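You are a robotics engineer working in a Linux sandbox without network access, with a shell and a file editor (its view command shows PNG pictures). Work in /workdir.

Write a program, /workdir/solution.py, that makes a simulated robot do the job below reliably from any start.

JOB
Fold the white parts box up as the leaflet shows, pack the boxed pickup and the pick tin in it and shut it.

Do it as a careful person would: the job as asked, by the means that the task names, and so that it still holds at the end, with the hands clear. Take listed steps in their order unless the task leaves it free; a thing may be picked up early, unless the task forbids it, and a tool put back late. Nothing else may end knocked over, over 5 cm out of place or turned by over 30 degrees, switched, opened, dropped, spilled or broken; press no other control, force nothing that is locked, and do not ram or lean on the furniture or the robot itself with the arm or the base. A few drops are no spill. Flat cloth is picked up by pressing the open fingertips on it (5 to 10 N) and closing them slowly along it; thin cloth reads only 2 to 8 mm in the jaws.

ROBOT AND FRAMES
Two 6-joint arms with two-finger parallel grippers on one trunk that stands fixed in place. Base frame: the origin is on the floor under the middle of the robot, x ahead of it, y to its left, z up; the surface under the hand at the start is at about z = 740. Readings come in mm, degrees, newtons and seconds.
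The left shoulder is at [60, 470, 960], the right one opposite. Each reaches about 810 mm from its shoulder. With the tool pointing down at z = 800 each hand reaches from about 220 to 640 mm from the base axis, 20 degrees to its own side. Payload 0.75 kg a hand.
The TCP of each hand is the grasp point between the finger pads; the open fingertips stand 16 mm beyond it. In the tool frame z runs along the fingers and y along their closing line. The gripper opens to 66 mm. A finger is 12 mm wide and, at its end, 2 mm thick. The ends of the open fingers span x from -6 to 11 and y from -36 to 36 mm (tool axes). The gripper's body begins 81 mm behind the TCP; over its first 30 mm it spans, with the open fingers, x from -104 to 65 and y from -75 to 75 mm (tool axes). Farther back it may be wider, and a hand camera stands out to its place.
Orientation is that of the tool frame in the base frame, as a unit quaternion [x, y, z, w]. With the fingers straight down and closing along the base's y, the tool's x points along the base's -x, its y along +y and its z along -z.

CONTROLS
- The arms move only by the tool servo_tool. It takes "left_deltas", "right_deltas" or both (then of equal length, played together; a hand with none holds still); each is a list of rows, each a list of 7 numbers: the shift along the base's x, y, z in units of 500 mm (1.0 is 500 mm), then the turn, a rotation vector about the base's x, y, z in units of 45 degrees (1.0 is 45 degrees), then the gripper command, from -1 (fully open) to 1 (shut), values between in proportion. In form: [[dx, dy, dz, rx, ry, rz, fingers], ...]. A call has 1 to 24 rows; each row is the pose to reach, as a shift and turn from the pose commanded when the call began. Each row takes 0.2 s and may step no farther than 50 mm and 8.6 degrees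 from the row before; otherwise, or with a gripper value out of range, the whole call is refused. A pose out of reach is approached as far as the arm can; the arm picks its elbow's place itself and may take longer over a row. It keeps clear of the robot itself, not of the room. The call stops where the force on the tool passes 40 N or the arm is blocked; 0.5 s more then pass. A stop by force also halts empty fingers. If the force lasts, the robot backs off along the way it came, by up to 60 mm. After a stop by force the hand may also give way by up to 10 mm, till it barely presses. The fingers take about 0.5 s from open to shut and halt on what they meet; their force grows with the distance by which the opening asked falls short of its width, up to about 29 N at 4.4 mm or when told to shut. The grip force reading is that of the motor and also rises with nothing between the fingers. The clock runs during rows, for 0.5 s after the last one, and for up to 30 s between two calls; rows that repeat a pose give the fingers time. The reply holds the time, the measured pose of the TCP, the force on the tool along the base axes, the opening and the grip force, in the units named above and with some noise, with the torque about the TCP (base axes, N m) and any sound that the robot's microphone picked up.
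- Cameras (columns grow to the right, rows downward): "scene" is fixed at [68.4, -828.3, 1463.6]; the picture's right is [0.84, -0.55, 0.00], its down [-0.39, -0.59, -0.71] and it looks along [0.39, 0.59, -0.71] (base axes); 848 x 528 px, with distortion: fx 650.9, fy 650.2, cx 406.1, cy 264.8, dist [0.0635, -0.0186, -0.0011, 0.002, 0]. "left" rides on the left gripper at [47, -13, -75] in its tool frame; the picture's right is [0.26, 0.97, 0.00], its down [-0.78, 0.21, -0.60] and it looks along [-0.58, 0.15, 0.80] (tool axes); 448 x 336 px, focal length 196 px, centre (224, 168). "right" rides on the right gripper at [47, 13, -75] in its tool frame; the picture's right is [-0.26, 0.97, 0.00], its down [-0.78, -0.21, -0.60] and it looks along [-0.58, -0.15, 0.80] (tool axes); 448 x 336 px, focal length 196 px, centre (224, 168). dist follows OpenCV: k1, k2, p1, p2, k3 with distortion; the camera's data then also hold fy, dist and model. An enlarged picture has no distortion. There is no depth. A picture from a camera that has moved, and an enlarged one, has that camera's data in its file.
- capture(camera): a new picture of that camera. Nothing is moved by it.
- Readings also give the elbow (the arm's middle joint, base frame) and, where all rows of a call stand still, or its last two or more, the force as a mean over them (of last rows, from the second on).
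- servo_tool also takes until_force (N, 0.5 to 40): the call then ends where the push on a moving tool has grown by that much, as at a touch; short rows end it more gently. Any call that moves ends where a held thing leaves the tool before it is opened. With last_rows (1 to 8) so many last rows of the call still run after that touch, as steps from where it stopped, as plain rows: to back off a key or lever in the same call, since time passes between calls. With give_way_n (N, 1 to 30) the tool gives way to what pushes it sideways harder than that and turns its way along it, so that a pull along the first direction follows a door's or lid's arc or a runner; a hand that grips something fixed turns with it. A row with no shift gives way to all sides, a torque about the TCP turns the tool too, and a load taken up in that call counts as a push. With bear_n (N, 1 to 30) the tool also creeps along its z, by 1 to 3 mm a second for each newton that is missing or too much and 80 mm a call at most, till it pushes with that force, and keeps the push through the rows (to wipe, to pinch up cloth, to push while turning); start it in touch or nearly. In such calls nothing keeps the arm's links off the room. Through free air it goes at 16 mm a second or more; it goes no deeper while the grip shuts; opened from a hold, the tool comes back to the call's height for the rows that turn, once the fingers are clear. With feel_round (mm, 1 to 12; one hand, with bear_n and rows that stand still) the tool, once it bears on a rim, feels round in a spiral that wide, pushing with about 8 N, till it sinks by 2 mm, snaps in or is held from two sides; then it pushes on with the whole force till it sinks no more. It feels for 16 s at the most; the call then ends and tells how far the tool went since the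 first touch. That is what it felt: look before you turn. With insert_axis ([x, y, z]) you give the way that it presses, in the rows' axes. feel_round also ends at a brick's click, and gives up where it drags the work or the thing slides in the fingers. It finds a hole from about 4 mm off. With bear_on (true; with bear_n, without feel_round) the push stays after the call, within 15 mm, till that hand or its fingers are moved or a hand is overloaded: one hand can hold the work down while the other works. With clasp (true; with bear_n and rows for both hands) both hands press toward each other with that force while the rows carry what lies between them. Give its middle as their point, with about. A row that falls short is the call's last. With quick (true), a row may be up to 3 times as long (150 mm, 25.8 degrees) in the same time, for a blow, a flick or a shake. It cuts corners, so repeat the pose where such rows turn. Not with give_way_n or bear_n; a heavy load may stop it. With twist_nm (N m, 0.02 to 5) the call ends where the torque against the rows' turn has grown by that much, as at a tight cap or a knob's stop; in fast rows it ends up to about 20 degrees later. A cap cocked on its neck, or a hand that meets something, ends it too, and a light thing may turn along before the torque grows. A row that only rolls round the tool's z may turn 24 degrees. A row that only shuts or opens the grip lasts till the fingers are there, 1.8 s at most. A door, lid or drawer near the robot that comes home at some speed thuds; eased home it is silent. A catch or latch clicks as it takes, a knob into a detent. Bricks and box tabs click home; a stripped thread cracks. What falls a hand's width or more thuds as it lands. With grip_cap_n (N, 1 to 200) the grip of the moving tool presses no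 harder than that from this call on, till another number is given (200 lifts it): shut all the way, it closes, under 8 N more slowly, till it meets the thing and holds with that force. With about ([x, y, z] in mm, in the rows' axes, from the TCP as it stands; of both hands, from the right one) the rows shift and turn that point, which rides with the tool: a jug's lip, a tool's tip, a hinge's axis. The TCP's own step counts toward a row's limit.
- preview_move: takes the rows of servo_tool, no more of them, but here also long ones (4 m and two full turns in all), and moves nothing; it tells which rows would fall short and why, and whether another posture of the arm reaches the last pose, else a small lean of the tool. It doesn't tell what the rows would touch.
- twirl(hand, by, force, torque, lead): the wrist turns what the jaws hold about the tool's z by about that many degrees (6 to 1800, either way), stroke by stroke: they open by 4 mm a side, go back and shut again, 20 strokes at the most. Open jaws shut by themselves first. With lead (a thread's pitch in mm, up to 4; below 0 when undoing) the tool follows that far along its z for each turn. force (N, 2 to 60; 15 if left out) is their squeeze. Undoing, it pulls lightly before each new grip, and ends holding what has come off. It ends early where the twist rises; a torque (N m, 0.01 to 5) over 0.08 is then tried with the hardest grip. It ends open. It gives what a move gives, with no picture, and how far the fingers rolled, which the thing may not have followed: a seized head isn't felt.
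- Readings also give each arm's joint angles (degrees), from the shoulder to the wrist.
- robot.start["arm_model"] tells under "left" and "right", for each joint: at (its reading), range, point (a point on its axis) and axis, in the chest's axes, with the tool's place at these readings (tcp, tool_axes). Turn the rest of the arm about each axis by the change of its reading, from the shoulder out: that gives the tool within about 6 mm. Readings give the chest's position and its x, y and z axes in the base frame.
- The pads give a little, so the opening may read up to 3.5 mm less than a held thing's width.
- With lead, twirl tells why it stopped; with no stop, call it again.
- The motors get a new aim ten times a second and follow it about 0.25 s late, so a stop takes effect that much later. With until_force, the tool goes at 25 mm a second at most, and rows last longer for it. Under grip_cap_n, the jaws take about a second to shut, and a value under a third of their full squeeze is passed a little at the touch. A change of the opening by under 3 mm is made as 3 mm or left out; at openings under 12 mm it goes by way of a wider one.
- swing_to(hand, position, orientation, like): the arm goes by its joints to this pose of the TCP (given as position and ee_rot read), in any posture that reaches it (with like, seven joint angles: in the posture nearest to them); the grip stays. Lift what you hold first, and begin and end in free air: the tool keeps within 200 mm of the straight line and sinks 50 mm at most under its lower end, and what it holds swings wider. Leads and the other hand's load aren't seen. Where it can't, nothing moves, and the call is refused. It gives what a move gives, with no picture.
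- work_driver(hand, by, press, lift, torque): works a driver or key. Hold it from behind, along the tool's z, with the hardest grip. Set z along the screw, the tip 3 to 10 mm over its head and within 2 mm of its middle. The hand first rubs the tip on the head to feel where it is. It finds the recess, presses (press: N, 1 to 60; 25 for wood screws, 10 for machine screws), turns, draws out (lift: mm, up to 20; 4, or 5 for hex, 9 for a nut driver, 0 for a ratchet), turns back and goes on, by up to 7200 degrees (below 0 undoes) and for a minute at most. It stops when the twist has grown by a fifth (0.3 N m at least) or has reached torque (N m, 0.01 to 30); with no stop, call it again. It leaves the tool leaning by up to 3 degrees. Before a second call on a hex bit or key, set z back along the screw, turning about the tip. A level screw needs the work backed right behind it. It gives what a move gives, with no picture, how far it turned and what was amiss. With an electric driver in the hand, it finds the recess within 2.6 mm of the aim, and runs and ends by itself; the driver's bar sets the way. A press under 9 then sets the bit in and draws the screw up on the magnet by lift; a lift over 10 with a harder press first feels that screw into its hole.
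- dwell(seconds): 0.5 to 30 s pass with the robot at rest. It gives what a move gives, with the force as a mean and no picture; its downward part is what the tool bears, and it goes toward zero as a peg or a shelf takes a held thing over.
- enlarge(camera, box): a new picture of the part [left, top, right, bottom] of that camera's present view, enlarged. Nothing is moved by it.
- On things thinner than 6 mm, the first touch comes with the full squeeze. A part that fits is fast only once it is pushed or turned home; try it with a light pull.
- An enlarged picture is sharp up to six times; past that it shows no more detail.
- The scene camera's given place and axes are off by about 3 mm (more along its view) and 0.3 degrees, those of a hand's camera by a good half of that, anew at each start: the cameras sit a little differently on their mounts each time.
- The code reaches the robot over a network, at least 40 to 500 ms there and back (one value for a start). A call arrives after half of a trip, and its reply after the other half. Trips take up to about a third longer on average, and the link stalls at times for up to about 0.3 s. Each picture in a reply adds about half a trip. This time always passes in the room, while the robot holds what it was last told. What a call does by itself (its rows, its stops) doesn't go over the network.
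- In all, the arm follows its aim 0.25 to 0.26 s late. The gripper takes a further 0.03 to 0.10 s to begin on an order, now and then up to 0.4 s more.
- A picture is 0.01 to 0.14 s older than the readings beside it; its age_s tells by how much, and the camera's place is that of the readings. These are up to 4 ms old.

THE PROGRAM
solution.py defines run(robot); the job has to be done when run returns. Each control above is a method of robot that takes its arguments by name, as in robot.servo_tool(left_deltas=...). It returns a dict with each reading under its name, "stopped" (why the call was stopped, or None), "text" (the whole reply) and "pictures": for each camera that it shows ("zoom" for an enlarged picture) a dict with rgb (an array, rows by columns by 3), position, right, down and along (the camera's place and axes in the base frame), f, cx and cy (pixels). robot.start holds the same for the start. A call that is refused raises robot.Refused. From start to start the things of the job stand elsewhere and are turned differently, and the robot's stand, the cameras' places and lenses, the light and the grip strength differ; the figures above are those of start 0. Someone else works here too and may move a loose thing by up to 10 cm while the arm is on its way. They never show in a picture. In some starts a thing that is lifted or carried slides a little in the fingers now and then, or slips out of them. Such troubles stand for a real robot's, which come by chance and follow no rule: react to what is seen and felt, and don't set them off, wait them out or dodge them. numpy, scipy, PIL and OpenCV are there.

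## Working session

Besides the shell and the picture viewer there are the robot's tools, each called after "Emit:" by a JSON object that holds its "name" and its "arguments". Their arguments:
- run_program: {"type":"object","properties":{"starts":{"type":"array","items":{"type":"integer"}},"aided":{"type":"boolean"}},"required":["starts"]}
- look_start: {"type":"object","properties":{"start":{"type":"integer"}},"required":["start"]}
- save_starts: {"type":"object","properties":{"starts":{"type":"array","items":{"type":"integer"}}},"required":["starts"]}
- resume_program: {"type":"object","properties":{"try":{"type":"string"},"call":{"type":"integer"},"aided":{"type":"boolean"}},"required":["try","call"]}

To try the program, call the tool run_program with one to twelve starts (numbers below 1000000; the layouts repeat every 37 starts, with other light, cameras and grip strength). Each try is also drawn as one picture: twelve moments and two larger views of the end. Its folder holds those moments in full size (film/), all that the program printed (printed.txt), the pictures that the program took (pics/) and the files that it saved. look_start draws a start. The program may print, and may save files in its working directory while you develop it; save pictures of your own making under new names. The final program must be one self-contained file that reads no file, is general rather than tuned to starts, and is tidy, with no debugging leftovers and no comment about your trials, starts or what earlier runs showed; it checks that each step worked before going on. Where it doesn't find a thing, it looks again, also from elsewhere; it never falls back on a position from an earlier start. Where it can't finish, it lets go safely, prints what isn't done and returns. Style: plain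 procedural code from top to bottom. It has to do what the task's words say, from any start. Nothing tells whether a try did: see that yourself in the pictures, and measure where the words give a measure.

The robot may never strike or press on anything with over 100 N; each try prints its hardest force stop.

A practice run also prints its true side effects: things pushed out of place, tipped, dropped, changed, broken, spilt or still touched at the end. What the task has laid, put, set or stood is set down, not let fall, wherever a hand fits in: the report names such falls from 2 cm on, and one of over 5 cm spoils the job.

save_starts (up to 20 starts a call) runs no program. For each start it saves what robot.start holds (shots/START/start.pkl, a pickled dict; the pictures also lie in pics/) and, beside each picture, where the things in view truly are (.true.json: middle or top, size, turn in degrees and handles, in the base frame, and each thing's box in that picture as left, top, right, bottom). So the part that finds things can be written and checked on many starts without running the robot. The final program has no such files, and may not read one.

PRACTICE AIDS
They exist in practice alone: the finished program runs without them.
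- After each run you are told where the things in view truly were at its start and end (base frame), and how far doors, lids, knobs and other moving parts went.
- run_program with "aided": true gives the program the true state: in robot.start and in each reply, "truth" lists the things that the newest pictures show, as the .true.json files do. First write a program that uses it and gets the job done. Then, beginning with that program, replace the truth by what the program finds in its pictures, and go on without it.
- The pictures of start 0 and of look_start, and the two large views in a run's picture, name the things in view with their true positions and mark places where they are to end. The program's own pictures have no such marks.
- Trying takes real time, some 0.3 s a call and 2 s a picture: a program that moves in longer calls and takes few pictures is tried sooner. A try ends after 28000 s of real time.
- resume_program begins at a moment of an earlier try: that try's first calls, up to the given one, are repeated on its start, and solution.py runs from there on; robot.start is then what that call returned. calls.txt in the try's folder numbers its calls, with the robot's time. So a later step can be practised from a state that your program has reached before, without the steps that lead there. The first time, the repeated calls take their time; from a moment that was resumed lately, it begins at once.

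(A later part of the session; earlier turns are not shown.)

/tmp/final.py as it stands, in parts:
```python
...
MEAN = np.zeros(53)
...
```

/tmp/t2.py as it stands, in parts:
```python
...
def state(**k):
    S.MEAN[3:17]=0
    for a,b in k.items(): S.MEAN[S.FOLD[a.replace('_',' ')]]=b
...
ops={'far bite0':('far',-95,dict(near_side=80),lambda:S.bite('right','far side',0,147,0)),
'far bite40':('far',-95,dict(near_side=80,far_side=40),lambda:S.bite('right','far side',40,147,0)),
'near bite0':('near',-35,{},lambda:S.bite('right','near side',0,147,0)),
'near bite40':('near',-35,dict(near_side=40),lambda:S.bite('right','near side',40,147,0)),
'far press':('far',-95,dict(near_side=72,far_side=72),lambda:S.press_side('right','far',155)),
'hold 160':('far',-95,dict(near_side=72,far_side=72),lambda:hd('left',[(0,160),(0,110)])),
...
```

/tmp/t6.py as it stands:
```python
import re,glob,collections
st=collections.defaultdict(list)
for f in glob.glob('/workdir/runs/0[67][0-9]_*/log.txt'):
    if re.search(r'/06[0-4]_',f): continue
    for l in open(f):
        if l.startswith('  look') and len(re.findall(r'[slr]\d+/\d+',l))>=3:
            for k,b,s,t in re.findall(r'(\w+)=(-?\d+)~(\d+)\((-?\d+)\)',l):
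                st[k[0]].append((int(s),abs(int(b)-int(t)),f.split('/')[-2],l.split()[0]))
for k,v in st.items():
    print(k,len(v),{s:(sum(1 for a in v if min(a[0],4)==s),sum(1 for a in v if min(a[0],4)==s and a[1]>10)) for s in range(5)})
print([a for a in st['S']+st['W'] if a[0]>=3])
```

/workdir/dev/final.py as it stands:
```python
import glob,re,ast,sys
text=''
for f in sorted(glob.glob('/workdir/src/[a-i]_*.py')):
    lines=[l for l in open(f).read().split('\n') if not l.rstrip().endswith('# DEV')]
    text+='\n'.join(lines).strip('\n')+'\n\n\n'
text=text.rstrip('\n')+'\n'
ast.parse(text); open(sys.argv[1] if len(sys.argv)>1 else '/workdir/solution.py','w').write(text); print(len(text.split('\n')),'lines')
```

```bash
cd /workdir && cat src/a_base.py src/d_move.py; cat /tmp/t2.py; cat /tmp/t5.py
```

```text
"""Fold the white parts box, pack the boxed pickup and the pick tin in it, and shut it.

The blank is followed as a set of hinged panels, fitted to its edges in the pictures; the same fit
gives the errors of the arms and cameras. Each crease is folded far over, so that it springs back to
where it is needed, and is measured before the next. The steps are listed in STEPS, at the end.
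Units are mm, degrees and newtons.
"""
import contextlib
import itertools
from functools import partial

import cv2
import numpy as np
from scipy.optimize import least_squares
from scipy.spatial.transform import Rotation

HANDS = ('left', 'right')
UP = np.array([0., 0., 1.])
BENCH = 740.
NOW = {}    # the robot, its last readings and what is known about the room


class Failed(Exception):
    """A step did not work and cannot be made good."""


def unit(v):
    v = np.asarray(v, float)
    return v / np.linalg.norm(v)


def turn(*degrees):
    """Rotation matrix of a rotation vector in degrees."""
    return cv2.Rodrigues(np.radians(np.array(degrees, float).ravel()))[0]


def turn_of(R):
    """Rotation vector of a rotation matrix, in degrees."""
    return Rotation.from_matrix(R).as_rotvec(degrees=True)


def sin(degrees):
    return np.sin(np.radians(degrees))


def cos(degrees):
    return np.cos(np.radians(degrees))


# ---------------------------------------------------------------- the arms' geometry

SHOULDER = {'left': np.array([60., 470, 960]), 'right': np.array([60., -470, 960])}
JOINT_LOW = np.array([-175., -104, 2, -175, -105, -175])
JOINT_HIGH = np.array([175., 70, 178, 175, 126, 175])
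FLANGE = np.array([[0., 0, 1], [0, 1, 0], [-1, 0, 0]])
UPPER_ARM, FOREARM, HAND_LENGTH = np.array([60., 0, 300]), 300., 199.8


def forward(hand, q):
    """TCP position and axes at joint angles q, then each joint's axis and a point on it."""
    waist = turn(0, 0, q[0])
    fore = waist @ turn(0, q[1] + q[2] - 90, 0)
    rolled = fore @ turn(q[3], 0, 0)
    palm = rolled @ turn(0, q[4], 0)
    shoulder = SHOULDER[hand]
    elbow = shoulder + waist @ turn(0, q[1], 0) @ UPPER_ARM
    wrist = elbow + FOREARM * fore[:, 0]
    axes = np.array([UP, waist[:, 1], waist[:, 1], fore[:, 0], rolled[:, 1], palm[:, 0]])
    points = np.array([shoulder, shoulder, elbow, wrist, wrist, wrist])
    return wrist + HAND_LENGTH * palm[:, 0], palm @ turn(q[5], 0, 0) @ FLANGE, axes, points


def inverse(hand, p, R):
    """Joint angles for a TCP pose, elbow up and wrist bent down; None if it is too far."""
    w = p - HAND_LENGTH * R[:, 2] - SHOULDER[hand]
    d, a = np.linalg.norm(w), np.linalg.norm(UPPER_ARM)
    if d >= a + FOREARM:
        return None
    rise = np.arcsin(w[2] / d)
    upper = rise + np.arccos((a * a + d * d - FOREARM ** 2) / (2 * a * d)) + np.arctan2(UPPER_ARM[0], UPPER_ARM[2])
    lower = rise - np.arccos((FOREARM ** 2 + d * d - a * a) / (2 * FOREARM * d))
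    q = np.degrees([np.arctan2(w[1], w[0]), np.pi / 2 - upper, upper - lower])
    M = (turn(0, 0, q[0]) @ turn(0, q[1] + q[2] - 90, 0)).T @ R @ FLANGE.T
    wrist = [np.arctan2(M[1, 0], -M[2, 0]), np.arccos(np.clip(M[0, 0], -1, 1)), np.arctan2(M[0, 1], M[0, 2])]
    return np.r_[q, np.degrees(wrist)]


def read_pose(reply, hand):
    return np.array(reply[hand + '_position'], float), Rotation.from_quat(reply[hand + '_ee_rot']).as_matrix()


# ---------------------------------------------------------------- the blank's geometry
# Box frame: origin on the bench under the floor's middle, u across the blank, v toward the
# front wall, z up. Panel: parent, point on the crease, its axis, outline, which edges are cut.

HALF_CARD = 1.5


def make_panels():
    panels = {'floor': (None, None, None, [(86.5, -81.6), (86.5, 81.6), (-86.5, 81.6), (-86.5, -81.6)], [])}
    for name, parent, v, half, cuts in (
            ('front', 'floor', 81.6, [(88, 81.6), (88, 132.5)], [0, 2]),
            ('top', 'front', 132.5, [(88, 132.5), (84, 139.5)], []),
            ('inner', 'top', 139.5, [(84, 139.5), (81, 189.3)], [0, 2]),
            ('back', 'floor', -81.6, [(87, -81.6), (87, -134)], [0, 2]),
            ('lid', 'back', -134, [(82.5, -134), (82.5, -287)], []),
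            ('flap', 'lid', -287, [(77.7, -288.5), (66, -331.7)], [0, 1, 2])):
        panels[name] = (parent, (0, v), (np.sign(v), 0), half + [(-a, b) for a, b in half[::-1]], cuts)
    for side, s in (('far', 1), ('near', -1)):
        wall = [(86.5, -79), (138.2, -79), (138.2, 79), (86.5, 79)]
        ear = [(136.3, 79), (136.3, 118.7), (126.7, 138.6), (90, 138.6), (90, 79)]
        wing = [(82.5, -139), (91, -142), (99, -148), (108, -157), (126.5, -188), (126.5, -265), (82.5, -281.5)]
        panels[side + ' side'] = ('floor', (s * 86.5, 0), (0, -s), [(s * u, v) for u, v in wall], [1])
        for end, e in (('front', 1), ('back', -1)):
            outline = [(s * u, e * v) for u, v in ear]
            panels[f'{side} {end} ear'] = (side + ' side', (0, e * 79), (e, 0), outline, [0, 1, 2, 3])
        panels[side + ' wing'] = ('lid', (s * 82.5, 0), (0, -s), [(s * u, v) for u, v in wing], range(6))
    return panels


PANELS = make_panels()
CREASES = list(PANELS)[1:]


def half_planes(outline):
    """Outward normals of a convex outline's sides, and their distances from the origin."""
    poly = np.array(outline, float)
    normal = (np.roll(poly, -1, 0) - poly)[:, ::-1] * [1, -1]
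    normal *= (np.sign(((poly - poly.mean(0)) * normal).sum(1)) / np.linalg.norm(normal, axis=1))[:, None]
    return normal, (poly * normal).sum(1)


OUTLINES = {name: half_planes(panel[3]) for name, panel in PANELS.items()}


def make_edge_points():
    """Points along the flat blank's cut edges and creases: panel, the panel beyond, place, tangent, outward normal."""
    lines = [(name, name, poly[c], poly[(c + 1) % len(poly)]) for name, (_, _, _, poly, cuts) in PANELS.items() for c in cuts]
    for s in (1, -1):
        lines += [('floor', 'floor', (s * 29.3, 73), (s * 66.3, 73)), ('inner', 'inner', (0, 189.3), (s * 30.3, 189.3)),
                  ('inner', 'inner', (s * 30.3, 192.3), (s * 64.3, 192.3)),
                  ('inner', 'inner', (s * 64.3, 189.3), (s * 81, 189.3))]
    for name in CREASES:
        parent, point, axis, poly, _ = PANELS[name]
        ends = sorted(poly, key=lambda corner: abs(np.subtract(corner, point) @ axis[::-1]))[:2]
        lines += [(name, parent, *ends), (parent, name, *ends)]
    points = []
    for name, beyond, a, b in lines:
        a, b, inside = np.r_[a, 0.], np.r_[b, 0.], np.r_[np.mean(PANELS[name][3], 0), 0]
        length, along = np.linalg.norm(b - a), unit(b - a)
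        out = np.cross(along, UP) * np.sign(np.cross(along, UP) @ (a - inside))
        for d in np.linspace(2.5, length - 2.5, max(2, int(length / 4))):
            points.append((name, beyond, a + d * along + .8 * out * (name != beyond), along, out))
    return [np.array(column) for column in zip(*points)]


EDGE_PANEL, EDGE_BEYOND, EDGE_PLACE, EDGE_ALONG, EDGE_OUT = make_edge_points()
EDGES_OF = {name: np.nonzero(EDGE_PANEL == name)[0] for name in PANELS}
EDGES_TO = {name: np.nonzero(EDGE_BEYOND == name)[0] for name in PANELS}
EDGE_CUT = EDGE_PANEL == EDGE_BEYOND


def panel_frames(angles):
    """For each panel, the rotation and shift that take its flat places to the box frame."""
    frames = {'floor': (np.eye(3), HALF_CARD * UP)}
    for name, angle in zip(CREASES, angles):
        parent, point, axis, _, _ = PANELS[name]
        R, point = turn(axis[0] * angle, axis[1] * angle, 0), np.r_[point, 0]
        above, shift = frames[parent]
        frames[name] = (above @ R, shift + above @ (point - R @ point))
    return frames


# ---------------------------------------------------------------- moving the soft arms
# Each joint is a spring with dry friction. A plan is a list of true joint angles, joint torques
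# to bear on the work and openings; the command leads the plan by what spring and friction take.

STIFFNESS = np.radians([64, 240, 227, 20, 37, 10])     # N m a degree
DOWN = turn(0, 180, 0)
FULL = 66.
NO_PUSH = np.zeros(3)
ARMS = {}


def joints(hand):
    """True joint angles by the last readings."""
    return inverse(hand, *read_pose(NOW['reply'], hand)) + MEAN[ERRORS[hand][:6]]


def opening(hand):
    return NOW['reply'][hand + '_gripper_width']


def tip_of(gap=0, finger=0):
    """Tool coordinates of the inner edge of one fingertip (+1 or -1), or of the middle (0)."""
    return np.array([2.5, finger * gap / 2, 16])


def tool_in_box(hand, tip):
    """Where a point of the tool is, and the tool's axes, in the box frame."""
    (p, R), (origin, axes) = forward(hand, joints(hand))[:2], box_pose()
    return (p + R @ tip - origin) @ axes, axes.T @ R


def sag_and_friction(hand, q, torque):
    """Degrees that the joints hang back under the arm's weight, and that their friction takes."""
    points = forward(hand, q)[3]
    elbow, wrist = (points[2:4] - SHOULDER[hand]) @ [cos(q[0]), sin(q[0]), 0]
    weight = np.array([0, .016 * wrist, .012 * (wrist - elbow), 0, 0, 0])
    load = np.abs(weight - torque) * [0, 1, 1, 0, 0, 0]
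    return weight * .12, np.array([.09, .12, .1, .1, .2, .2]) + .1 * load


def adopt(hand):
    """Go on from where the arm is."""
    ARMS[hand].update(q=joints(hand), torque=np.zeros(6), way=np.zeros(6))


def settle(hand):
    """At the start and after a stop, the robot's own command is what keeps the arm where it is."""
    q = inverse(hand, *read_pose(NOW['reply'], hand))
    ARMS[hand]['command'] = forward(hand, q - sag_and_friction(hand, q, 0)[0] - ARMS[hand]['sag'])[:2]
    adopt(hand)


def solve(hand, point, R, tip):
    """Joint angles that put a point of the tool at a point of the box frame; None if there are none."""
    origin, axes = box_pose()
    q = inverse(hand, origin + axes @ (point - R @ tip), axes @ R)
    return q if q is not None and (q > JOINT_LOW).all() and (q < JOINT_HIGH).all() else None


def step_at(hand, point, R, tip, gap, push=NO_PUSH, twist=NO_PUSH):
    """One step of a plan; push (N) and twist (N m) are what the tool puts on the work there."""
    q = solve(hand, np.asarray(point, float), R, tip)
    if q is None:
        raise Failed(f'the {hand} hand cannot reach its work')
    p, tool, joint_axes, points = forward(hand, q)
    axes = box_pose()[1]
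    torque = np.cross(joint_axes, p + tool @ tip - points) @ (axes @ push) / 1000 + joint_axes @ (axes @ twist)
    return q, torque, gap


def line(hand, point, R, tip, gap, push=NO_PUSH, pace=10., after=None, least=1):
    """Plan a straight move of a point of the tool, at pace mm a row."""
    q, torque, _ = after[-1] if after else (ARMS[hand]['q'], ARMS[hand]['torque'], None)
    (p, R0), (origin, axes) = forward(hand, q)[:2], box_pose()
    start, R0 = (p + R0 @ tip - origin) @ axes, axes.T @ R0
    spin = turn_of(R @ R0.T)
    last = step_at(hand, point, R, tip, gap, np.asarray(push, float))
    count = int(np.ceil(max(1, least, np.linalg.norm(point - start) / pace, np.linalg.norm(spin) / 6,
                            np.abs((last[1] - torque) / STIFFNESS).max() / 1.5)))
    plan = list(after or [])
    for part in np.arange(1, count + 1) / count:
        q = step_at(hand, start + part * (point - start), turn(part * spin) @ R0, tip, gap)[0]
        plan.append((q, torque + part * (last[1] - torque), gap))
    return plan


def through(hand, poses, pace=7.):
    """Plan a move through poses (point, R, tip, gap, push), with the opening changing evenly on the way."""
    plan, before = [], ARMS[hand]['gap']
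    for point, R, tip, gap, push in poses:
        done = len(plan)
        plan = line(hand, point, R, tip, gap, push, pace=pace, after=plan, least=abs(gap - before) / pace)
        gaps = np.linspace(before, gap, len(plan) - done + 1)[1:]
        plan[done:], before = [(q, torque, gap) for (q, torque, _), gap in zip(plan[done:], gaps)], gap
    return plan


def arc(hand, goal, gap, after=None):
    """Plan a move by the joints through free air."""
    q = after[-1][0] if after else ARMS[hand]['q']
    count = int(np.ceil(max(1, np.abs((goal - q) / [4, 4, 5, 7, 7, 7]).max())))
    return list(after or []) + [(q + part * (goal - q), np.zeros(6), gap) for part in np.arange(1, count + 1) / count]


def rows_of(hand, plan):
    """Commanded poses for a plan, in small enough steps; the quicker fingers get theirs a row later."""
    arm, rows = ARMS[hand], []
    p0, R0 = arm['command']
    for q, torque, gap in plan:
        arm['way'] = np.clip(arm['way'] + (q - arm['q'] + (torque - arm['torque']) / STIFFNESS) / .15, -1, 1)
        sag, friction = sag_and_friction(hand, q, torque)
        lead = torque / STIFFNESS + friction * arm['way'] - sag - arm['sag']
        p, R = forward(hand, q - MEAN[ERRORS[hand][:6]] + lead)[:2]
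        spin = turn_of(R @ R0.T)
        count = int(max(np.linalg.norm(p - p0) / 49, np.linalg.norm(spin) / 8.5)) + 1
        rows += [(p0 + part * (p - p0), turn(part * spin) @ R0, arm['gap']) for part in np.arange(1, count + 1) / count]
        p0, R0 = p, R
        arm.update(q=q, torque=torque, gap=gap)
    return rows + [(p0, R0, arm['gap'])]


def send(**call):
    """One call to the arms; False if it is refused or stopped, or falls short."""
    try:
        NOW['reply'] = reply = NOW['robot'].servo_tool(**call)
    except NOW['robot'].Refused:
        log('   REFUSED')  # DEV
        return False
    note(reply)  # DEV
    NOW['clicks'] += reply['text'].count('click')
    return not reply['stopped'] and 'out of reach' not in reply['text']


def play(plans, **limits):
    """Play the hands' plans together; False if the robot stopped them."""
    rows = {hand: rows_of(hand, plan) for hand, plan in plans.items()}
    count = max(map(len, rows.values()))
    for first in range(0, count, 24):
        deltas = {}
        for hand, own in rows.items():
            p0, R0 = ARMS[hand]['command']
            part = (own + own[-1:] * count)[first:min(first + 24, count)]
            deltas[hand + '_deltas'] = [[*map(float, (p - p0) / 500), *map(float, turn_of(R @ R0.T) / 45),
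                                         float(np.clip(1 - 2 * gap / FULL, -1, 1))] for p, R, gap in part]
            ARMS[hand]['command'] = part[-1][:2]
        if not send(**deltas, **limits):
            for hand in rows:
                settle(hand)
            return False
    return True


def follow(hand, poses, pace=7., **limits):
    """Move through poses one call at a time, going on where a panel slips off a finger."""
    slipped = False
    for pose in poses:
        for _ in range(3):
            if play({hand: through(hand, [pose], pace)}, **limits):
                if slipped:
                    learn_sag(hand)
                slipped = False
                break
            if 'left the tool' not in str(NOW['reply']['stopped']):
                raise Failed(f'the {hand} hand was stopped')
            slipped = True
        rep('    .', hand, pose[2])  # DEV


def learn_sag(hand):
    """In free air, put the miss of the last move down to the arm's sag."""
    arm = ARMS[hand]
    miss = joints(hand) - arm['q']
    if np.abs(miss + arm['sag']).max() > 5:
        arm['sag'] = np.zeros(6)
        settle(hand)
    else:
        arm.update(sag=arm['sag'] + miss, q=arm['q'] + miss)


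def start_up(robot):
    NOW.update(robot=robot, reply=robot.start, mount={}, clicks=0, tucked=False)
    NOW.update(edge=ROBOT_PLATE[0], leaflet=np.full(PLAN.shape[:2], 999.))
    MEAN[PLACE] = 400, -100, 0      # only the viewpoint from which the search reckons the blank's outline
    for hand in HANDS:
        (p, R), (eye, axes) = read_pose(robot.start, hand), camera_axes(robot.start['pictures'][hand])
        NOW['mount'][hand] = ((eye - p) @ R, R.T @ axes)
        ARMS[hand] = dict(sag=np.zeros(6), gap=opening(hand))
        settle(hand)
    NOW['overview'] = prepare(robot.start['pictures']['scene'], 'scene')


exec(open('/workdir/dev/offl.py').read())
pic=setup(34,'/workdir/runs/077_start34/pics/053_scene.png')
print([S.work_x(p) for p in ('far side','','near side')])
class Got(Exception): pass
E0=S.easiest
def ch(hand,options,poses_of,frames=None,least=0.):
    raise Got(E0(hand,options,poses_of,frames)[0])
S.choose=ch; S.easiest=ch
def state(**k):
    S.MEAN[3:17]=0
    for a,b in k.items(): S.MEAN[S.FOLD[a.replace('_',' ')]]=b
ears=lambda f,n:dict(far_side=88,near_side=88,far_front_ear=f,far_back_ear=f,near_front_ear=n,near_back_ear=n)
box=dict(ears(90,90),front=90,top=90,inner=90); wings=dict(box,far_wing=92,near_wing=92); flap=dict(wings,flap=54)
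def sq(side):
    options = [(lean / 3, S.turn(-lean, 0, 0) @ S.turn(0, 0, yaw) @ S.DOWN) for lean in (0, 12, 24) for yaw in (90, -90)]
    ch('left', options, lambda R: [S.on_side_wall(side, 45, R, fold)[:4] for fold in (64, 90)])
def hc():
    S.PLACES['pickup']=np.array([S.MEAN[0]+36,S.MEAN[1]-8,90,743.]); S.hold_contents('left')
def hd(hand,spots): ch(hand,S.holds(hand,spots),lambda option: [(*option, S.tip_of(), 66)])
ops={'far bite0':('far',-95,dict(near_side=80),lambda:S.bite('right','far side',0,147,0)),
'far bite40':('far',-95,dict(near_side=80,far_side=40),lambda:S.bite('right','far side',40,147,0)),
'near bite0':('near',-35,{},lambda:S.bite('right','near side',0,147,0)),
'near bite40':('near',-35,dict(near_side=40),lambda:S.bite('right','near side',40,147,0)),
'far press':('far',-95,dict(near_side=72,far_side=72),lambda:S.press_side('right','far',155)),
'hold 160':('far',-95,dict(near_side=72,far_side=72),lambda:hd('left',[(0,160),(0,110)])),
'near press':('',-35,dict(near_side=72,far_side=88),lambda:S.press_side('right','near',155)),
'fb ear':('far',-95,ears(-26,-26),lambda:S.fold_ear('right','far','back')),
'hold l60':('far',-95,ears(-26,-26),lambda:hd('left',[(0,60),(0,110)])),
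'ff ear':('far',-35,ears(-26,-26),lambda:S.fold_ear('left','far','front')),
'hold r60':('far',-35,ears(90,90),lambda:hd('right',[(0,-60),(0,-110)])),
'nb ear':('near',10,ears(90,-26),lambda:S.fold_ear('right','near','back')),
'nf ear':('near',10,ears(90,-26),lambda:S.fold_ear('left','near','front')),
'hold r60':('near',10,ears(90,90),lambda:hd('right',[(0,-60),(0,-110)])),
'top bite':('',-35,ears(90,90),lambda:S.bite('left','top',0,100,0)),
'raise':('',-35,dict(ears(90,90),top=9,inner=10),lambda:S.raise_front('left')),
'lift36':('',-35,dict(ears(90,90),top=9,inner=27),lambda:S.lift_front('left')),
'lift55':('',-35,dict(ears(90,90),top=9,inner=46),lambda:S.lift_front('left')),
'break':('',-35,dict(ears(90,90),front=42,top=14,inner=10),lambda:S.break_wall_top('left')),
'break2':('',-35,dict(ears(90,90),front=42,top=9,inner=42),lambda:S.break_wall_top('left')),
'sq far':('',-35,dict(ears(90,90),front=42,top=38,inner=10),lambda:sq('far')),
'sq near':('',-35,dict(ears(90,90),front=42,top=38,inner=10),lambda:sq('near')),
'roll':('',-35,dict(ears(90,90),front=42,top=38,inner=10),lambda:S.roll_front('left')),
'lock':('',-35,box,lambda:S.lock_front('left')),
'near wing':('near',10,box,lambda:S.bite('right','near wing',0,168,0)),
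'near wing50':('near',10,dict(box,near_wing=50),lambda:S.bite('right','near wing',50,168,0)),
'far wing':('far',-35,dict(box,near_wing=92),lambda:S.bite('right','far wing',0,168,0)),
'far wing50':('far',-35,dict(box,near_wing=92,far_wing=50),lambda:S.bite('right','far wing',50,168,0)),
'flap':('',-35,wings,lambda:S.bite('right','flap',0,100,0)),
'flap40':('',-35,dict(wings,flap=40),lambda:S.bite('right','flap',40,100,0)),
'hold c':('',-35,flap,hc),
'raise lid':('',-35,flap,lambda:S.raise_lid('right')),
'hold fw':('',-35,dict(flap,back=32),lambda:S.hold_front_wall('left')),
'push lid':('',-35,dict(flap,back=32),lambda:S.push_lid_over('right')),
'tuck':('',-35,dict(flap,back=90,lid=56),lambda:S.tuck_flap('left')),
}
exec(open('/workdir/dev/offl.py').read())
pic=setup(34,'/workdir/runs/077_start34/pics/053_scene.png')
print([S.work_x(p) for p in ('far side','','near side')])
class Got(Exception): pass
E0=S.easiest
def ch(hand,options,poses_of,frames=None,least=0.):
    raise Got(E0(hand,options,poses_of,frames)[0])
S.choose=ch; S.easiest=ch
def state(**k):
    S.MEAN[3:17]=0
    for a,b in k.items(): S.MEAN[S.FOLD[a.replace('_',' ')]]=b
ears=lambda f,n:dict(far_side=88,near_side=88,far_front_ear=f,far_back_ear=f,near_front_ear=n,near_back_ear=n)
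box=dict(ears(90,90),front=90,top=90,inner=90); wings=dict(box,far_wing=92,near_wing=92); flap=dict(wings,flap=54)
def sq(side):
    options = [(lean / 3, S.turn(-lean, 0, 0) @ S.turn(0, 0, yaw) @ S.DOWN) for lean in (0, 12, 24) for yaw in (90, -90)]
    ch('left', options, lambda R: [S.on_side_wall(side, 45, R, fold)[:4] for fold in (64, 90)])
def hc():
    S.PLACES['pickup']=np.array([S.MEAN[0]+36,S.MEAN[1]-8,90,743.]); S.hold_contents('left')
def hd(hand,spots): ch(hand,S.holds(hand,spots),lambda option: [(*option, S.tip_of(), 66)])
ops={'far bite0':('far',-95,dict(near_side=80),lambda:S.bite('right','far side',0,147,0)),
'far bite40':('far',-95,dict(near_side=80,far_side=40),lambda:S.bite('right','far side',40,147,0)),
'near bite0':('near',-35,{},lambda:S.bite('right','near side',0,147,0)),
'near bite40':('near',-35,dict(near_side=40),lambda:S.bite('right','near side',40,147,0)),
'far press':('far',-95,dict(near_side=72,far_side=72),lambda:S.press_side('right','far',155)),
'hold 160':('far',-95,dict(near_side=72,far_side=72),lambda:hd('left',[(0,160),(0,110)])),
'near press':('',-35,dict(near_side=72,far_side=88),lambda:S.press_side('right','near',155)),
'fb ear':('far',-95,ears(-26,-26),lambda:S.fold_ear('right','far','back')),
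'hold l60':('far',-95,ears(-26,-26),lambda:hd('left',[(0,60),(0,110)])),
'ff ear':('far',-35,ears(-26,-26),lambda:S.fold_ear('left','far','front')),
'hold r60':('far',-35,ears(90,90),lambda:hd('right',[(0,-60),(0,-110)])),
'nb ear':('near',10,ears(90,-26),lambda:S.fold_ear('right','near','back')),
'nf ear':('near',10,ears(90,-26),lambda:S.fold_ear('left','near','front')),
'hold r60':('near',10,ears(90,90),lambda:hd('right',[(0,-60),(0,-110)])),
'top bite':('',-35,ears(90,90),lambda:S.bite('left','top',0,100,0)),
'raise':('',-35,dict(ears(90,90),top=9,inner=10),lambda:S.raise_front('left')),
'lift36':('',-35,dict(ears(90,90),top=9,inner=27),lambda:S.lift_front('left')),
'lift55':('',-35,dict(ears(90,90),top=9,inner=46),lambda:S.lift_front('left')),
'break':('',-35,dict(ears(90,90),front=42,top=14,inner=10),lambda:S.break_wall_top('left')),
'break2':('',-35,dict(ears(90,90),front=42,top=9,inner=42),lambda:S.break_wall_top('left')),
'sq far':('',-35,dict(ears(90,90),front=42,top=38,inner=10),lambda:sq('far')),
'sq near':('',-35,dict(ears(90,90),front=42,top=38,inner=10),lambda:sq('near')),
'roll':('',-35,dict(ears(90,90),front=42,top=38,inner=10),lambda:S.roll_front('left')),
'lock':('',-35,box,lambda:S.lock_front('left')),
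'near wing':('near',10,box,lambda:S.bite('right','near wing',0,168,0)),
'near wing50':('near',10,dict(box,near_wing=50),lambda:S.bite('right','near wing',50,168,0)),
'far wing':('far',-35,dict(box,near_wing=92),lambda:S.bite('right','far wing',0,168,0)),
'far wing50':('far',-35,dict(box,near_wing=92,far_wing=50),lambda:S.bite('right','far wing',50,168,0)),
'flap':('',-35,wings,lambda:S.bite('right','flap',0,100,0)),
'flap40':('',-35,dict(wings,flap=40),lambda:S.bite('right','flap',40,100,0)),
'hold c':('',-35,flap,hc),
'raise lid':('',-35,flap,lambda:S.raise_lid('right')),
'hold fw':('',-35,dict(flap,back=32),lambda:S.hold_front_wall('left')),
'push lid':('',-35,dict(flap,back=32),lambda:S.push_lid_over('right')),
'tuck':('',-35,dict(flap,back=90,lid=56),lambda:S.tuck_flap('left')),
}
for name in ('far bite0','far bite40','far press','fb ear','hold l60','lift55'):
    cl,y,st,f=ops[name]; out=''
    for y in ((-200,-170,-140,-95,-50,-20,10) if name!='lift55' else (-53,-35,-17)):
        row=[]
        for x in ((288,300,312,324) if name!='lift55' else (336,380,392,404,422)):
            state(**st); S.MEAN[:3]=x,y,0
            try: f()
            except Got as g: row.append(int(g.args[0]))
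        out+=f' y{y}:'+','.join(map(str,row))
    print(name.ljust(12),out)
```

```bash
cd /workdir && cat src/e_plan.py src/dev.py
```

```text
# ---------------------------------------------------------------- choosing poses

ROBOT_PLATE = (178., 850.)      # the robot's own base plate reaches to this x and this z
ROBOT_POST = 85.                # the radius of the post under that plate
HAND_SHAPE = np.array(          # balls round the gripper, tool frame: x, y, z, radius
    [(0, y, z, 24) for y in (-54, -27, 0, 27, 54) for z in (-100, -125)]
    + [(0, 0, z, 38) for z in (-140, -170, -200)]
    + [(-85, 0, -110, 32), (-85, 0, -135, 32), (-50, 0, -130, 22), (50, 0, -80, 26)], float)
FRONTWARD = np.array([0., 1., 0.])
SIDEWAYS = [(abs(sideways) / 3, (finger, sideways)) for finger in (1, -1) for sideways in range(-30, 31, 10)]


def leaning(out, finger, lean=0., sideways=0.):
    """Tool axes that close along out, with one finger away from it and the hand leaning toward it."""
    upright = np.array([np.cross(finger * out, UP), -finger * out, -UP]).T
    return turn(lean * np.cross(UP, out)) @ turn(sideways * out) @ upright


def hand_balls(hand, q, gap):
    """Middles (base frame) and radii of balls round the hand and forearm, then round the fingers."""
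    p, R, _, points = forward(hand, q)
    fingers = [(0, side * (gap / 2 + .2 * back), 16 - back, 4 + .3 * back) for side in (1, -1) for back in (10, 35, 60)]
    shape = np.vstack([HAND_SHAPE, fingers])
    forearm = np.linspace(points[3], points[2], 7)[1:]
    return np.vstack([forearm, p + shape[:, :3] @ R.T]), np.r_[np.full(6, 34.), shape[:, 3]]


def arm_balls(hand, fingers_only):
    """Middles and radii of balls that fill a whole arm as it stands, or its fingers."""
    q = joints(hand)
    p, R, _, points = forward(hand, q)
    fingers = np.array([(0, side * (opening(hand) / 2 + .2 * back), 16 - back, 4 + .3 * back)
                        for side in (1, -1) for back in range(5, 65, 7)])
    balls = [(p + fingers[:, :3] @ R.T, fingers[:, 3])]
    if not fingers_only:
        bend = SHOULDER[hand] + turn(0, 0, q[0]) @ turn(0, q[1], 0) @ (UPPER_ARM * UP)
        balls += [hand_balls(hand, q, opening(hand)), (np.linspace(points[2], points[3], 13), np.full(13, 40)),
                  (np.linspace(SHOULDER[hand], bend, 13), np.full(13, 45)), (SHOULDER[hand] - [0 * UP, 90 * UP], [85, 95])]
    return [np.concatenate(column) for column in zip(*balls)]


def card_distance(points, frames):
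    """Distance of points of the box frame from the nearest panel."""
    nearest = np.full(len(points), np.inf)
    for name, (R, shift) in frames.items():
        own, poly = (points - shift) @ R, np.array(PANELS[name][3])
        beside = np.maximum(np.maximum(poly.min(0) - own[:, :2], own[:, :2] - poly.max(0)), 0)
        nearest = np.minimum(nearest, np.sqrt((beside ** 2).sum(1) + own[:, 2] ** 2))
    return nearest


def clearance(hand, q, gap, frames):
    """How far a hand keeps from the other, the robot's plate, the card and the leaflet, which leans back."""
    balls, radii = hand_balls(hand, q, gap)
    other = HANDS[hand == 'left']
    others, other_radii = hand_balls(other, ARMS[other]['q'], ARMS[other]['gap'])
    apart = (np.linalg.norm(balls[:, None] - others, axis=2) - radii[:, None] - other_radii).min() - 10
    as_read = hand_balls(hand, q - MEAN[ERRORS[hand][:6]], gap)[0]
    plate = np.linalg.norm(np.maximum(np.minimum(balls, as_read)[:, [0, 2]] - ROBOT_PLATE, 0), axis=1)
    body = in_box(balls[:-6])
    card = np.minimum(card_distance(body, frames), body[:, 2]) - radii[:-6]
    leaflet = np.maximum(NOW['leaflet'][cells(balls)] + .4 * (balls[:, 2] - BENCH), balls[:, 2] - BENCH - 280)
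    return min(apart, (plate - radii).min(), card.min() + 5, (leaflet - radii).min())


def ease(hand, q, gap, frames):
    """How far a pose keeps from the joints' limits and from all around it, roughly in mm."""
    if q is None:
        return -99.
    limits = min(2 * (67 - q[1]), q[2] - 28, q[4] - 10, 2 * (122 - q[4]), 110 - abs(q[3]), 172 - abs(q[5]))
    return limits if limits < 0 else min(limits, clearance(hand, q, gap, frames))


def easiest(hand, options, poses_of, frames=None):
    """Of (cost, option) pairs, the margin and option whose poses (point, R, tip, gap) are easiest for the arm."""
    frames, best = frames or panel_frames(MEAN[3:17]), (-np.inf, -99., None)
    for cost, option in sorted(options, key=lambda pair: pair[0]):
        if 25 - cost > best[0]:
            margin = min(25, *(ease(hand, solve(hand, *pose[:3]), pose[3], frames) for pose in poses_of(option)))
            score = margin - cost - 100 * (margin < 0)
            best = max(best, (score, margin, option), key=lambda entry: entry[0])
    return best[1:]


def choose(hand, options, poses_of, frames=None, least=0.):
    margin, option = easiest(hand, options, poses_of, frames)
    log(f'  choose {hand} margin {margin:.0f}', option if len(str(option)) < 30 else '')  # DEV
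    if margin < least:
        raise Failed(f'the {hand} hand has no room for its work')
    return option


def homeward(hand, point):
    return unit((in_box(SHOULDER[hand]) - point) * [1, 1, 0])


def postures(hand, point, yaws=range(-180, 180, 30)):
    """Tool axes, with a cost, that point down or lean back toward the hand's own shoulder."""
    axis = np.cross(UP, homeward(hand, point))
    return [(lean / 6 + abs(off) / 30 + abs(yaw) / 180, turn(lean * turn(0, 0, off) @ axis) @ turn(0, 0, yaw) @ DOWN)
            for lean in (0, 12, 24, 36, 48) for off in ((0, -35, 35) if lean else (0,)) for yaw in yaws]


# ---------------------------------------------------------------- getting about

def above(hand, point, R, tip, height):
    """The point at some height over another, drawn in toward the shoulder as far as the arm needs."""
    for back in range(0, 200, 10):
        top = np.r_[point[:2], max(point[2], height)] + back * homeward(hand, point)
        q = solve(hand, top, R, tip)
        if q is not None and q[2] > 24:
            return top
    raise Failed(f'the {hand} hand cannot get over its work')


def rise(hand, height):
    """Plan a move straight up, if the fingertips are lower than a height."""
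    point, R = tool_in_box(hand, tip_of())
    if ARMS[hand]['torque'].any():
        adopt(hand)
    if point[2] > height - 10:
        return []
    return line(hand, above(hand, point, R, tip_of(), height), R, tip_of(), ARMS[hand]['gap'], pace=25)


def flight(hand, goal, gap, height):
    """Plan the lowest clear way to the joint angles that goal gives for a height."""
    frames, ways = panel_frames(MEAN[3:17]), []
    for extra in (0, 40, 80, 130, 190):
        start = rise(hand, height + extra)
        plan = arc(hand, goal(height + extra), gap, start)
        ways.append((min(clearance(hand, q, gap, frames) for q, _, _ in plan[len(start):]), plan))
        if ways[-1][0] > 3:
            break
    if len(ways) > 1: log('  flight', hand, [round(w[0]) for w in ways])  # DEV
    return max(ways, key=lambda way: way[0])[1]


def glide(hand, plan, most=99.):
    """Move through free air, to end no farther than so many mm off."""
    if not play({hand: plan}):
        raise Failed(f'the {hand} hand was stopped on its way')
    miss = np.linalg.norm(forward(hand, joints(hand))[0] - forward(hand, plan[-1][0])[0])
    if most < 99 and miss > 5: log(f'   glide miss {miss:.1f}')  # DEV
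    if miss > most:
        raise Failed(f'the {hand} hand meets something on its way')
    learn_sag(hand)


def fly(hand, point, R, tip, gap, height=95., check=False):
    """Go to a pose in free air, over anything lower than a height; check has the hand look before it sinks."""
    glide(hand, flight(hand, lambda height: solve(hand, above(hand, point, R, tip, height), R, tip), gap, height))
    if check:
        watch(hand)
    top = above(hand, point, R, tip, min(height, point[2] + 50))
    plan = line(hand, top, R, tip, gap, pace=25) if tool_in_box(hand, tip)[0][2] > top[2] + 10 else []
    if np.linalg.norm(tool_in_box(hand, tip)[0] - point) > 5 or plan:
        glide(hand, line(hand, point, R, tip, gap, pace=20, after=plan), 11)


def choose_parking(hand):
    """Turn the resting arm as far outward as it takes to clear the scene camera's view of the bench."""
    eye, scored = camera_pose(NOW['overview'])[0], []
    for outward in range(0, 121, 20):
        spin = turn(0, 0, outward * np.sign(SHOULDER[hand][1]))
        q = inverse(hand, SHOULDER[hand] + spin @ [240, 0, -10], spin @ DOWN)
        p, _, _, points = forward(hand, q)
        arm = np.vstack([np.linspace(a, b, 8) for a, b in zip(points[1:4], [points[2], points[3], p])])
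        inside = ([300, 500] - np.abs(onto_bench(eye, arm)[:, :2] - [430, -30])).min(1)
        scored.append((inside.clip(0, 100).sum() + outward, outward, q))
    ARMS[hand]['parked'] = min(scored)[2]


def park(*hands, height=110.):
    for hand in hands:
        if np.abs(ARMS[hand]['q'] - ARMS[hand]['parked']).max() > 6:
            glide(hand, flight(hand, lambda _: ARMS[hand]['parked'], FULL, height))


def lowest_tip(R):
    """The corner of the closed fingertips that meets a level face first."""
    return tip_of() - np.clip(R[2] * [40, 14, 0], [-6, -2, 0], [6, 2, 0])


def touch_down(hand, point, R, tip, gap, force, approach=16 * UP):
    """Set a point of the tool on the work from above and press on it."""
    fly(hand, point + approach, R, tip, gap, check=True)
    glide(hand, line(hand, point + 6 * UP, R, tip, gap, pace=4))
    plan = line(hand, point, R, tip, gap, pace=3)
    if not play({hand: line(hand, point, R, tip, gap, push=-force * UP, after=plan)}):
        raise Failed(f'the {hand} hand was stopped as it pressed')


def holds(hand, spots):
    """Ways to press on some spots of the blank, given best first, with the hand leaning to its own side."""
    origin, axes = box_pose()
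    return [(4 * rank + abs(lean - 24) / 6 + abs(yaw) / 180,
             (np.r_[spot, 2 * HALF_CARD], turn(0, 0, yaw) @ turn(0, way * lean, 0) @ DOWN))
            for rank, spot in enumerate(spots) if (origin + axes[:, :2] @ spot)[0] > NOW['edge'] + 20
            for yaw in range(-180, 180, 20) for lean in (12, 24, 36, 45) for way in (1, -1)
            if way * sin(yaw + MEAN[2]) * SHOULDER[hand][1] > 250]


def hold_down(hand, spots):
    """Hold the blank on the bench with both fingertips of the open hand."""
    if not ARMS[hand]['torque'].any():
        park(HANDS[hand == 'left'])
        point, R = choose(hand, holds(hand, spots), lambda option: [(*option, tip_of(), FULL)])
        touch_down(hand, point, R, lowest_tip(R), FULL, 14)


def lift_off(*hands):
    """Take the pressure off first, so that nothing is dragged, then rise."""
    plans = {}
    for hand in hands:
        point, R = tool_in_box(hand, tip_of())
        plans[hand] = line(hand, point + 2 * UP, R, tip_of(), ARMS[hand]['gap'])
        plans[hand] = line(hand, point + 12 * UP, R, tip_of(), ARMS[hand]['gap'], after=plans[hand])
    play(plans)


# ---------------------------------------------------------------- looking

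def close_up():
    origin, axes = box_pose()
    return photo('scene', origin + axes @ [0, -70, 0], 230)


def watch(hand):
    """Make sure, from where the hand is, that the blank is where it was."""
    before = MEAN[PLACE].copy()
    if not (look([photo(hand)], 2) or look([close_up()], 6)) or np.abs(MEAN[PLACE] - before).max() > 14:
        raise Failed('the box is not where it was')


def view_from(hand, point, yaw=0., lean=0.):
    """A picture from the hand, held about so with its fingertips at a point; None if it cannot get there."""
    options = [(cost + abs(turn_of(R @ DOWN.T)[2] - yaw) / 10 + abs(np.degrees(np.arccos(-R[2, 2])) - lean) / 2, R)
               for cost, R in postures(hand, point)]
    margin, R = easiest(hand, options, lambda R: [(point, R, tip_of(), FULL)])
    if margin > 0:
        fly(hand, point, R, tip_of(), FULL)
        return photo(hand)


def views(*spots):
    """Pictures of the bench: the scene camera's, then the hands' from high over some spots (hand, x, y)."""
    park(*HANDS)
    yield photo('scene')
    for hand, x, y in spots:
        picture = view_from(hand, in_box([x, y, BENCH + 230]))
        if picture:
            yield picture
        park(hand)


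def find_blank(moved=8., unsure=None):
    """Look for the blank where it should be, then all over the bench."""
    if moved and look([close_up()], moved, unsure):
        return
    for picture in views(('right', 380, -200), ('left', 380, 50), ('right', 380, -350)):
        if locate(picture, sure_panels(unsure or {})) and look([picture], 1, unsure):
            look([close_up()], 3)
            return
    raise Failed('the box is nowhere to be seen')


def arms_hide(creases):
    """Whether the arms stand between the scene camera and some panels."""
    corners = [corners for name, corners in zip(PANELS, panel_corners()) if name in creases]
    return sample(behind_robot(NOW['overview']), project(NOW['overview'], np.vstack(corners))[None]).mean() > .2


def measure(hand, **unsure):
    """See where some creases have come to rest; each is given as (least, likeliest, most)."""
    for crease, (_, likeliest, _) in unsure.items():
        MEAN[FOLD[crease]] = likeliest
    unsure = {crease: (least, most) for crease, (least, _, most) in unsure.items()}
    near = photo(hand)
    if arms_hide(unsure):
        park(hand)
    if not look([close_up(), near], 6, unsure):
        let_go()
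        find_blank(0, unsure)


def calibrate(hand):
    """Find the arm's joint and camera errors from views of the flat blank."""
    side, seen = (1 if hand == 'left' else -1), 0
    for height, v, lean, yaw in ((170, 90, 12, 0), (70, 70, 0, 60), (70, 70, 12, -60), (70, 50, 36, 0), (70, 90, 24, 30)):
        spots = [np.array([u, side * (v + more), height]) for more in (0, 70, 140) for u in (-30., 40.)]
        picture = next(filter(None, (view_from(hand, spot, side * yaw, lean) for spot in spots)), None)
        seen += bool(picture) and look([picture])
    park(hand)
    if seen < 3:
        raise Failed(f'the {hand} hand cannot see the blank')


import pickle, time
from PIL import Image
np.set_printoptions(precision=1,suppress=True,linewidth=220)
DEV=dict(truth={},n=0,fresh=set(),seen=set())
def log(*a):
    with open('log.txt','a') as f: print(*a,file=f)
TRUE={'left side':'far side','right side':'near side','left front ear':'far front ear','right front ear':'near front ear','left back ear':'far back ear','right back ear':'near back ear','front wall':'front','wall top':'top','inner wall':'inner','back wall':'back','lid':'lid','left lid wing':'far wing','right lid wing':'near wing','lid flap':'flap'}
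SHORT=dict(zip(TRUE.values(),'Sf Sn Eff Efn Ebf Ebn F T I B L Wf Wn P'.split()))
def note(r):
    DEV['calls']=DEV.get('calls',0)+1
    if 'truth' in r: DEV['fresh']=set()
    if 'left_position' in r: DEV['seen']=set()
    for t in r.get('truth',[]):
        k=t['name'].replace('white parts box ',''); k=TRUE.get(k,k); DEV['truth'][k]=t; DEV['fresh'].add(k); DEV['seen'].add(k)
    if r.get('stopped'): log('   STOP',r['stopped'][:200])
    if 'left_position' in r:
        for h in HANDS:
            f=np.array(r[h+'_wrist_force'])
            if np.linalg.norm(f)>33: log(f'   force {h} #{DEV["calls"]}',f)
        for l in r['text'].split('\n'):
            if l.strip() and not l.startswith(('left_','right_','time','chest','left joints','right joints','stop','truth')): log('   >>',l[:250])
def truth():
    T=DEV['truth']
    if 'white parts box' not in T: return ''
    b=T['white parts box']
    return ' '.join(f"{v}={T[k]['now']:.0f}" for k,v in SHORT.items() if k in DEV['fresh'] and abs(T[k]['now'])>0.5)+(f" box={b['centre'][0]:.0f},{b['centre'][1]:.0f},{b['centre'][2]:.0f},{(b['yaw']%360)-180:.0f} t{b['tilt']}" if 'white parts box' in DEV['fresh'] else '')
def belief():
    sd=np.sqrt(np.diag(COVARIANCE))
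    return ' '.join(f"{v}={angle(k):.0f}"+(f"~{sd[FOLD[k]]:.0f}" if sd[FOLD[k]]>1.5 else '') for k,v in SHORT.items() if abs(angle(k))>1)+f" box={MEAN[0]:.1f},{MEAN[1]:.1f},{MEAN[2]:.1f}"
def rep(tag,hand,tip=None):
    tip=tip_of() if tip is None else tip
    p,R=tool_in_box(hand,tip); o,ax=box_pose(); p0,R0=forward(hand,ARMS[hand]['q'])[:2]; r=NOW['reply']
    log(f"{tag} {hand[0]} #{DEV.get('calls')} tip={p} miss={p-(p0+R0@tip-o)@ax} F={np.round(np.array(r[hand+'_wrist_force'])@ax).astype(int)} w={opening(hand)}/{r[hand+'_grip_force']} |",changes())
def keep(name,im):
    DEV['n']+=1; Image.fromarray(im).save(f"s{DEV['n']:03d}_{name}.png")
def overlay(c,x,shown,good):
    k=2 if c['rgb'].shape[1]<500 else 1; im=cv2.resize(np.ascontiguousarray(c['rgb']),None,fx=k,fy=k,interpolation=cv2.INTER_CUBIC)
    if len(shown):
        eye,R,fr=view_of(c,x); at=pixels(c,(edge_points(eye,fr)[0][shown]-eye)@R)
        for p,g in zip(at,good): cv2.circle(im,tuple(int(v) for v in np.round((p+.5)*k-.5)),1,(0,255,0) if g else (255,0,0),-1)
    return im
def show_fit(c,x,shown,good,moved):
    DEV.setdefault('fits',[]).append(f"{c['camera'][0]}{good.sum()}/{len(shown)}")
    if DEV.get('offline'): DEV.setdefault('ims',[]).append((c,x.copy(),shown,good))
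def keep_look(pictures,moved,unsure):
    DEV['fits']=[]; DEV['before']=MEAN.copy()
    if DEV.get('offline'): return
    DEV['n']+=1
    pickle.dump(([dict((k,v) for k,v in c.items() if k not in('grey','free','open')) for c in pictures],moved,unsure,MEAN.copy(),COVARIANCE.copy(),NOW['mount'],dict(DEV['truth']),set(DEV['seen']),{h:np.r_[joints(h),opening(h)] for h in HANDS}),open(f"p{DEV['n']:03d}.pkl",'wb'))
def done_look(fits,unsure):
    T=DEV['truth']; errs={k:angle(k)-T[k]['now'] for k in CREASES if k in DEV['seen']}
    out=f"  look{DEV['n']} {'' if fits else 'NOFIT '}{' '.join(DEV['fits'])} "+' '.join(f"{SHORT[k]}={angle(k):.0f}~{doubt(k):.0f}"+(f"({T[k]['now']:.0f})" if k in T else '') for k in CREASES if k in unsure or abs(errs.get(k,0))>4)
    if 'white parts box' in T: out+=f" box={MEAN[:3]} off={MEAN[:3]-true_place()}"
    bad=[k for k in errs if abs(errs[k])>5]
    if bad and fits: out+=' BAD'
    if DEV.get('assist') and not DEV.get('offline'):
        for k in bad: expect(FOLD[k],T[k]['now'],1.5)
    log(out); DEV['seen']=set()
def snap(name,at=(0,0,0),half=150):
    o,ax=box_pose(); c=photo('scene',o+ax@np.array(at,float),half); keep(name,c['rgb']); return c
def from_truth():
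    note(NOW['robot'].start); DEV['calls']=0; b=DEV['truth']['white parts box']; MEAN[:3]=b['centre'][0],b['centre'][1],b['yaw']%360-180
import os
def checkpoint(name):
    pickle.dump((MEAN.copy(),COVARIANCE.copy(),ARMS,{k:v for k,v in NOW.items() if k!='robot'},DEV,PLACES),open(f"cp_{name}_{DEV['calls']}.pkl",'wb')); log(f"CHECKPOINT {name} call {DEV['calls']}")
def restore(robot,run,name):
    import glob
    files=glob.glob(f'/workdir/runs/{run}*/cp_{name}*.pkl'); t=getattr(robot,'start',{}).get('time')
    cps=[pickle.load(open(f,'rb')) for f in files]
    k=int(np.argmin([abs(c[3]['reply']['time']-t) for c in cps])) if t is not None and len(cps)>1 else 0
    log('RESTORE',files[k],t,cps[k][3]['reply']['time'])
    m,c,a,n,d,pl=cps[k]; MEAN[:]=m; COVARIANCE[:]=c; ARMS.update(a); NOW.update(n,robot=robot); DEV.update(d); PLACES.update(pl)
def felt(hand,tip):
    q=joints(hand); qc=inverse(hand,*ARMS[hand]['command'])+MEAN[ERRORS[hand][:6]]; sag,fr=sag_and_friction(hand,q,ARMS[hand]['torque'])
    lead=qc+sag+ARMS[hand]['sag']-q-fr*ARMS[hand]['way']; p,R,ax,pts=forward(hand,q); J=np.cross(ax,p+R@tip-pts)/1000
    w=1/(STIFFNESS*(fr+.08)); return np.linalg.lstsq(J*w[:,None],lead*STIFFNESS*w,rcond=None)[0]@box_pose()[1]
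def true_place():
    b=DEV['truth']['white parts box']; return np.array([b['centre'][0],b['centre'][1],b['yaw']%360-180.])
def probe(hand,poses):
    p0,R0=ARMS[hand]['command']
    r=NOW['robot'].preview_move(**{hand+'_deltas':[[*map(float,(p-p0)/500),*map(float,turn_of(R@R0.T)/45),-1.] for p,R in poses]}); DEV['calls']+=1
    return r['text']
def show_room(c,bare,behind):
    im=from_above(c,c['rgb']); im[bare]=im[bare]*.7+[0,70,0]; im[behind]=im[behind]*.6+[100,0,0]; im[cells([NOW['edge'],0])[0]]=255,255,0
    keep('room',np.uint8(im[::-1,::-1].clip(0,255))); log('  edge',NOW['edge'])
def item_truth(item):
    t=DEV['truth'].get({'pickup':'boxed pickup','tin':'pick tin'}[item]); return None if t is None else np.r_[t['centre'],t['yaw'],t['tilt']]
def show_item(c,item,fits):
    log(f"  see {item} {c['camera'][0]}",[(p[:3],round(float(m),1)) for p,m in fits],'||',item_truth(item))
    if not DEV.get('offline'):
        DEV['n']+=1; pickle.dump((dict((k,v) for k,v in c.items() if k not in('grey','free','open')),MEAN.copy(),item,NOW['mount'],dict(DEV['truth'])),open(f"i{DEV['n']:03d}.pkl",'wb'))
def changes():
    T=DEV['truth']; last=DEV.setdefault('last',{}); out=[]
    for k,v in SHORT.items():
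        if k in T and abs(T[k]['now']-last.get(k,0))>(.7 if k in('front','far side','near side') else 1.5): last[k]=T[k]['now']; out.append(f"{v}={last[k]:.0f}")
    if 'white parts box' in T:
        p=np.r_[true_place(),T['white parts box']['tilt']]
        if np.abs(p-last.get('box',0)).max()>1.5: last['box']=p; out.append('box=%.0f,%.0f,%.0f t%.0f'%tuple(p))
    return ' '.join(out)

def fine(tag,hand='left'):
    T=DEV['truth']
    if 'white parts box' not in T: return
    b=T['white parts box']; r=NOW['reply']; p,R=tool_in_box(hand,tip_of())
    log(tag,f"tip={p} lean={np.degrees(np.arcsin(-R[1,2])):.1f} F={np.round(np.array(r[hand+'_wrist_force'])@box_pose()[1])} w={opening(hand)}/{r[hand+'_grip_force']}",' '.join(f"{SHORT[k]}={T[k]['now']:.1f}" for k in ('front','top','inner') if k in T),b['centre'],b['tilt'])
```

```bash
cd /workdir && sed -e "s/'lift36'.*/'flat36':('',-35,dict(ears(90,90),top=9,inner=27),lambda:S.flatten_inner_wall('left')),/" -e "s/'lift55'.*/'flat55':('',-35,dict(ears(90,90),top=9,inner=46),lambda:S.flatten_inner_wall('left')),/" /tmp/t2.py > /tmp/t6.py && cat >> /tmp/t6.py <<'E'
for name in ('far bite0','far bite40','far press','fb ear','hold l60','flat36','flat55','raise','break','roll','lock'):
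    cl,y,st,f=ops[name]; out=''
    for y in ((-95,-50,-20) if cl=='far' else (-53,-35,-17)):
        row=[]
        for x in ((290,302,314,356) if cl=='far' else (336,348,380,392,404)):
            state(**st); S.MEAN[:3]=x,y,0
            try: f()
            except Got as g: row.append(int(g.args[0]))
        out+=f' y{y}:'+','.join(map(str,row))
    print(name.ljust(12),out)
E
timeout 500 python3 /tmp/t6.py; python3 dev/final.py /tmp/fin.py; python3 - <<'E'
import ast,re,builtins
src=open('/tmp/fin.py').read(); t=ast.parse(src)
names=[n.id for n in ast.walk(t) if isinstance(n,ast.Name) and isinstance(n.ctx,ast.Load)]
defs=set(n.name for n in ast.walk(t) if isinstance(n,(ast.FunctionDef,ast.ClassDef)))|set(n.id for n in ast.walk(t) if isinstance(n,ast.Name) and isinstance(n.ctx,ast.Store))|set(a.arg for n in ast.walk(t) if isinstance(n,ast.arguments) for a in n.args+n.kwonlyargs+[x for x in (n.vararg,n.kwarg) if x])
print('undefined',set(names)-defs-set(dir(builtins)))
top=[n.name for n in t.body if isinstance(n,ast.FunctionDef)]+[x.id for n in t.body if isinstance(n,ast.Assign) for g in n.targets for x in ast.walk(g) if isinstance(x,ast.Name)]
print('unused',[n for n in top if n not in names]); print(max(map(len,src.split('\n'))))
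E
```

```text
[np.float64(302.0), np.float64(348.0), np.float64(387.0)]
far bite0     y-95:12,-2,-12,-36 y-50:25,15,7,-13 y-20:23,20,20,0
far bite40    y-95:19,9,-3,-46 y-50:19,19,13,-17 y-20:19,19,19,2
far press     y-95:25,25,22,-19 y-50:25,25,25,2 y-20:24,22,25,18
fb ear        y-95:24,21,22,-19 y-50:25,22,16,-26 y-20:22,23,11,-31
hold l60      y-95:25,25,25,25 y-50:25,25,25,25 y-20:25,25,25,25
flat36        y-53:25,25,25,25,25 y-35:25,25,25,25,25 y-17:25,25,25,25,25
flat55        y-53:25,25,25,25,25 y-35:25,25,25,25,25 y-17:25,25,25,25,25
raise         y-53:23,25,25,25,25 y-35:23,25,25,25,25 y-17:23,25,25,25,25
break         y-53:20,21,17,13,15 y-35:25,25,21,21,17 y-17:25,25,21,21,21
roll          y-53:25,22,25,24,20 y-35:25,22,25,25,25 y-17:25,22,25,25,25
lock          y-53:25,25,25,25,25 y-35:25,25,25,25,25 y-17:25,25,25,25,24
2124 lines
undefined {'least_squares', 'Rotation', 'itertools', 'trouble', 'np', 'cv2', 'contextlib', 'partial'}
unused ['run']
133
```

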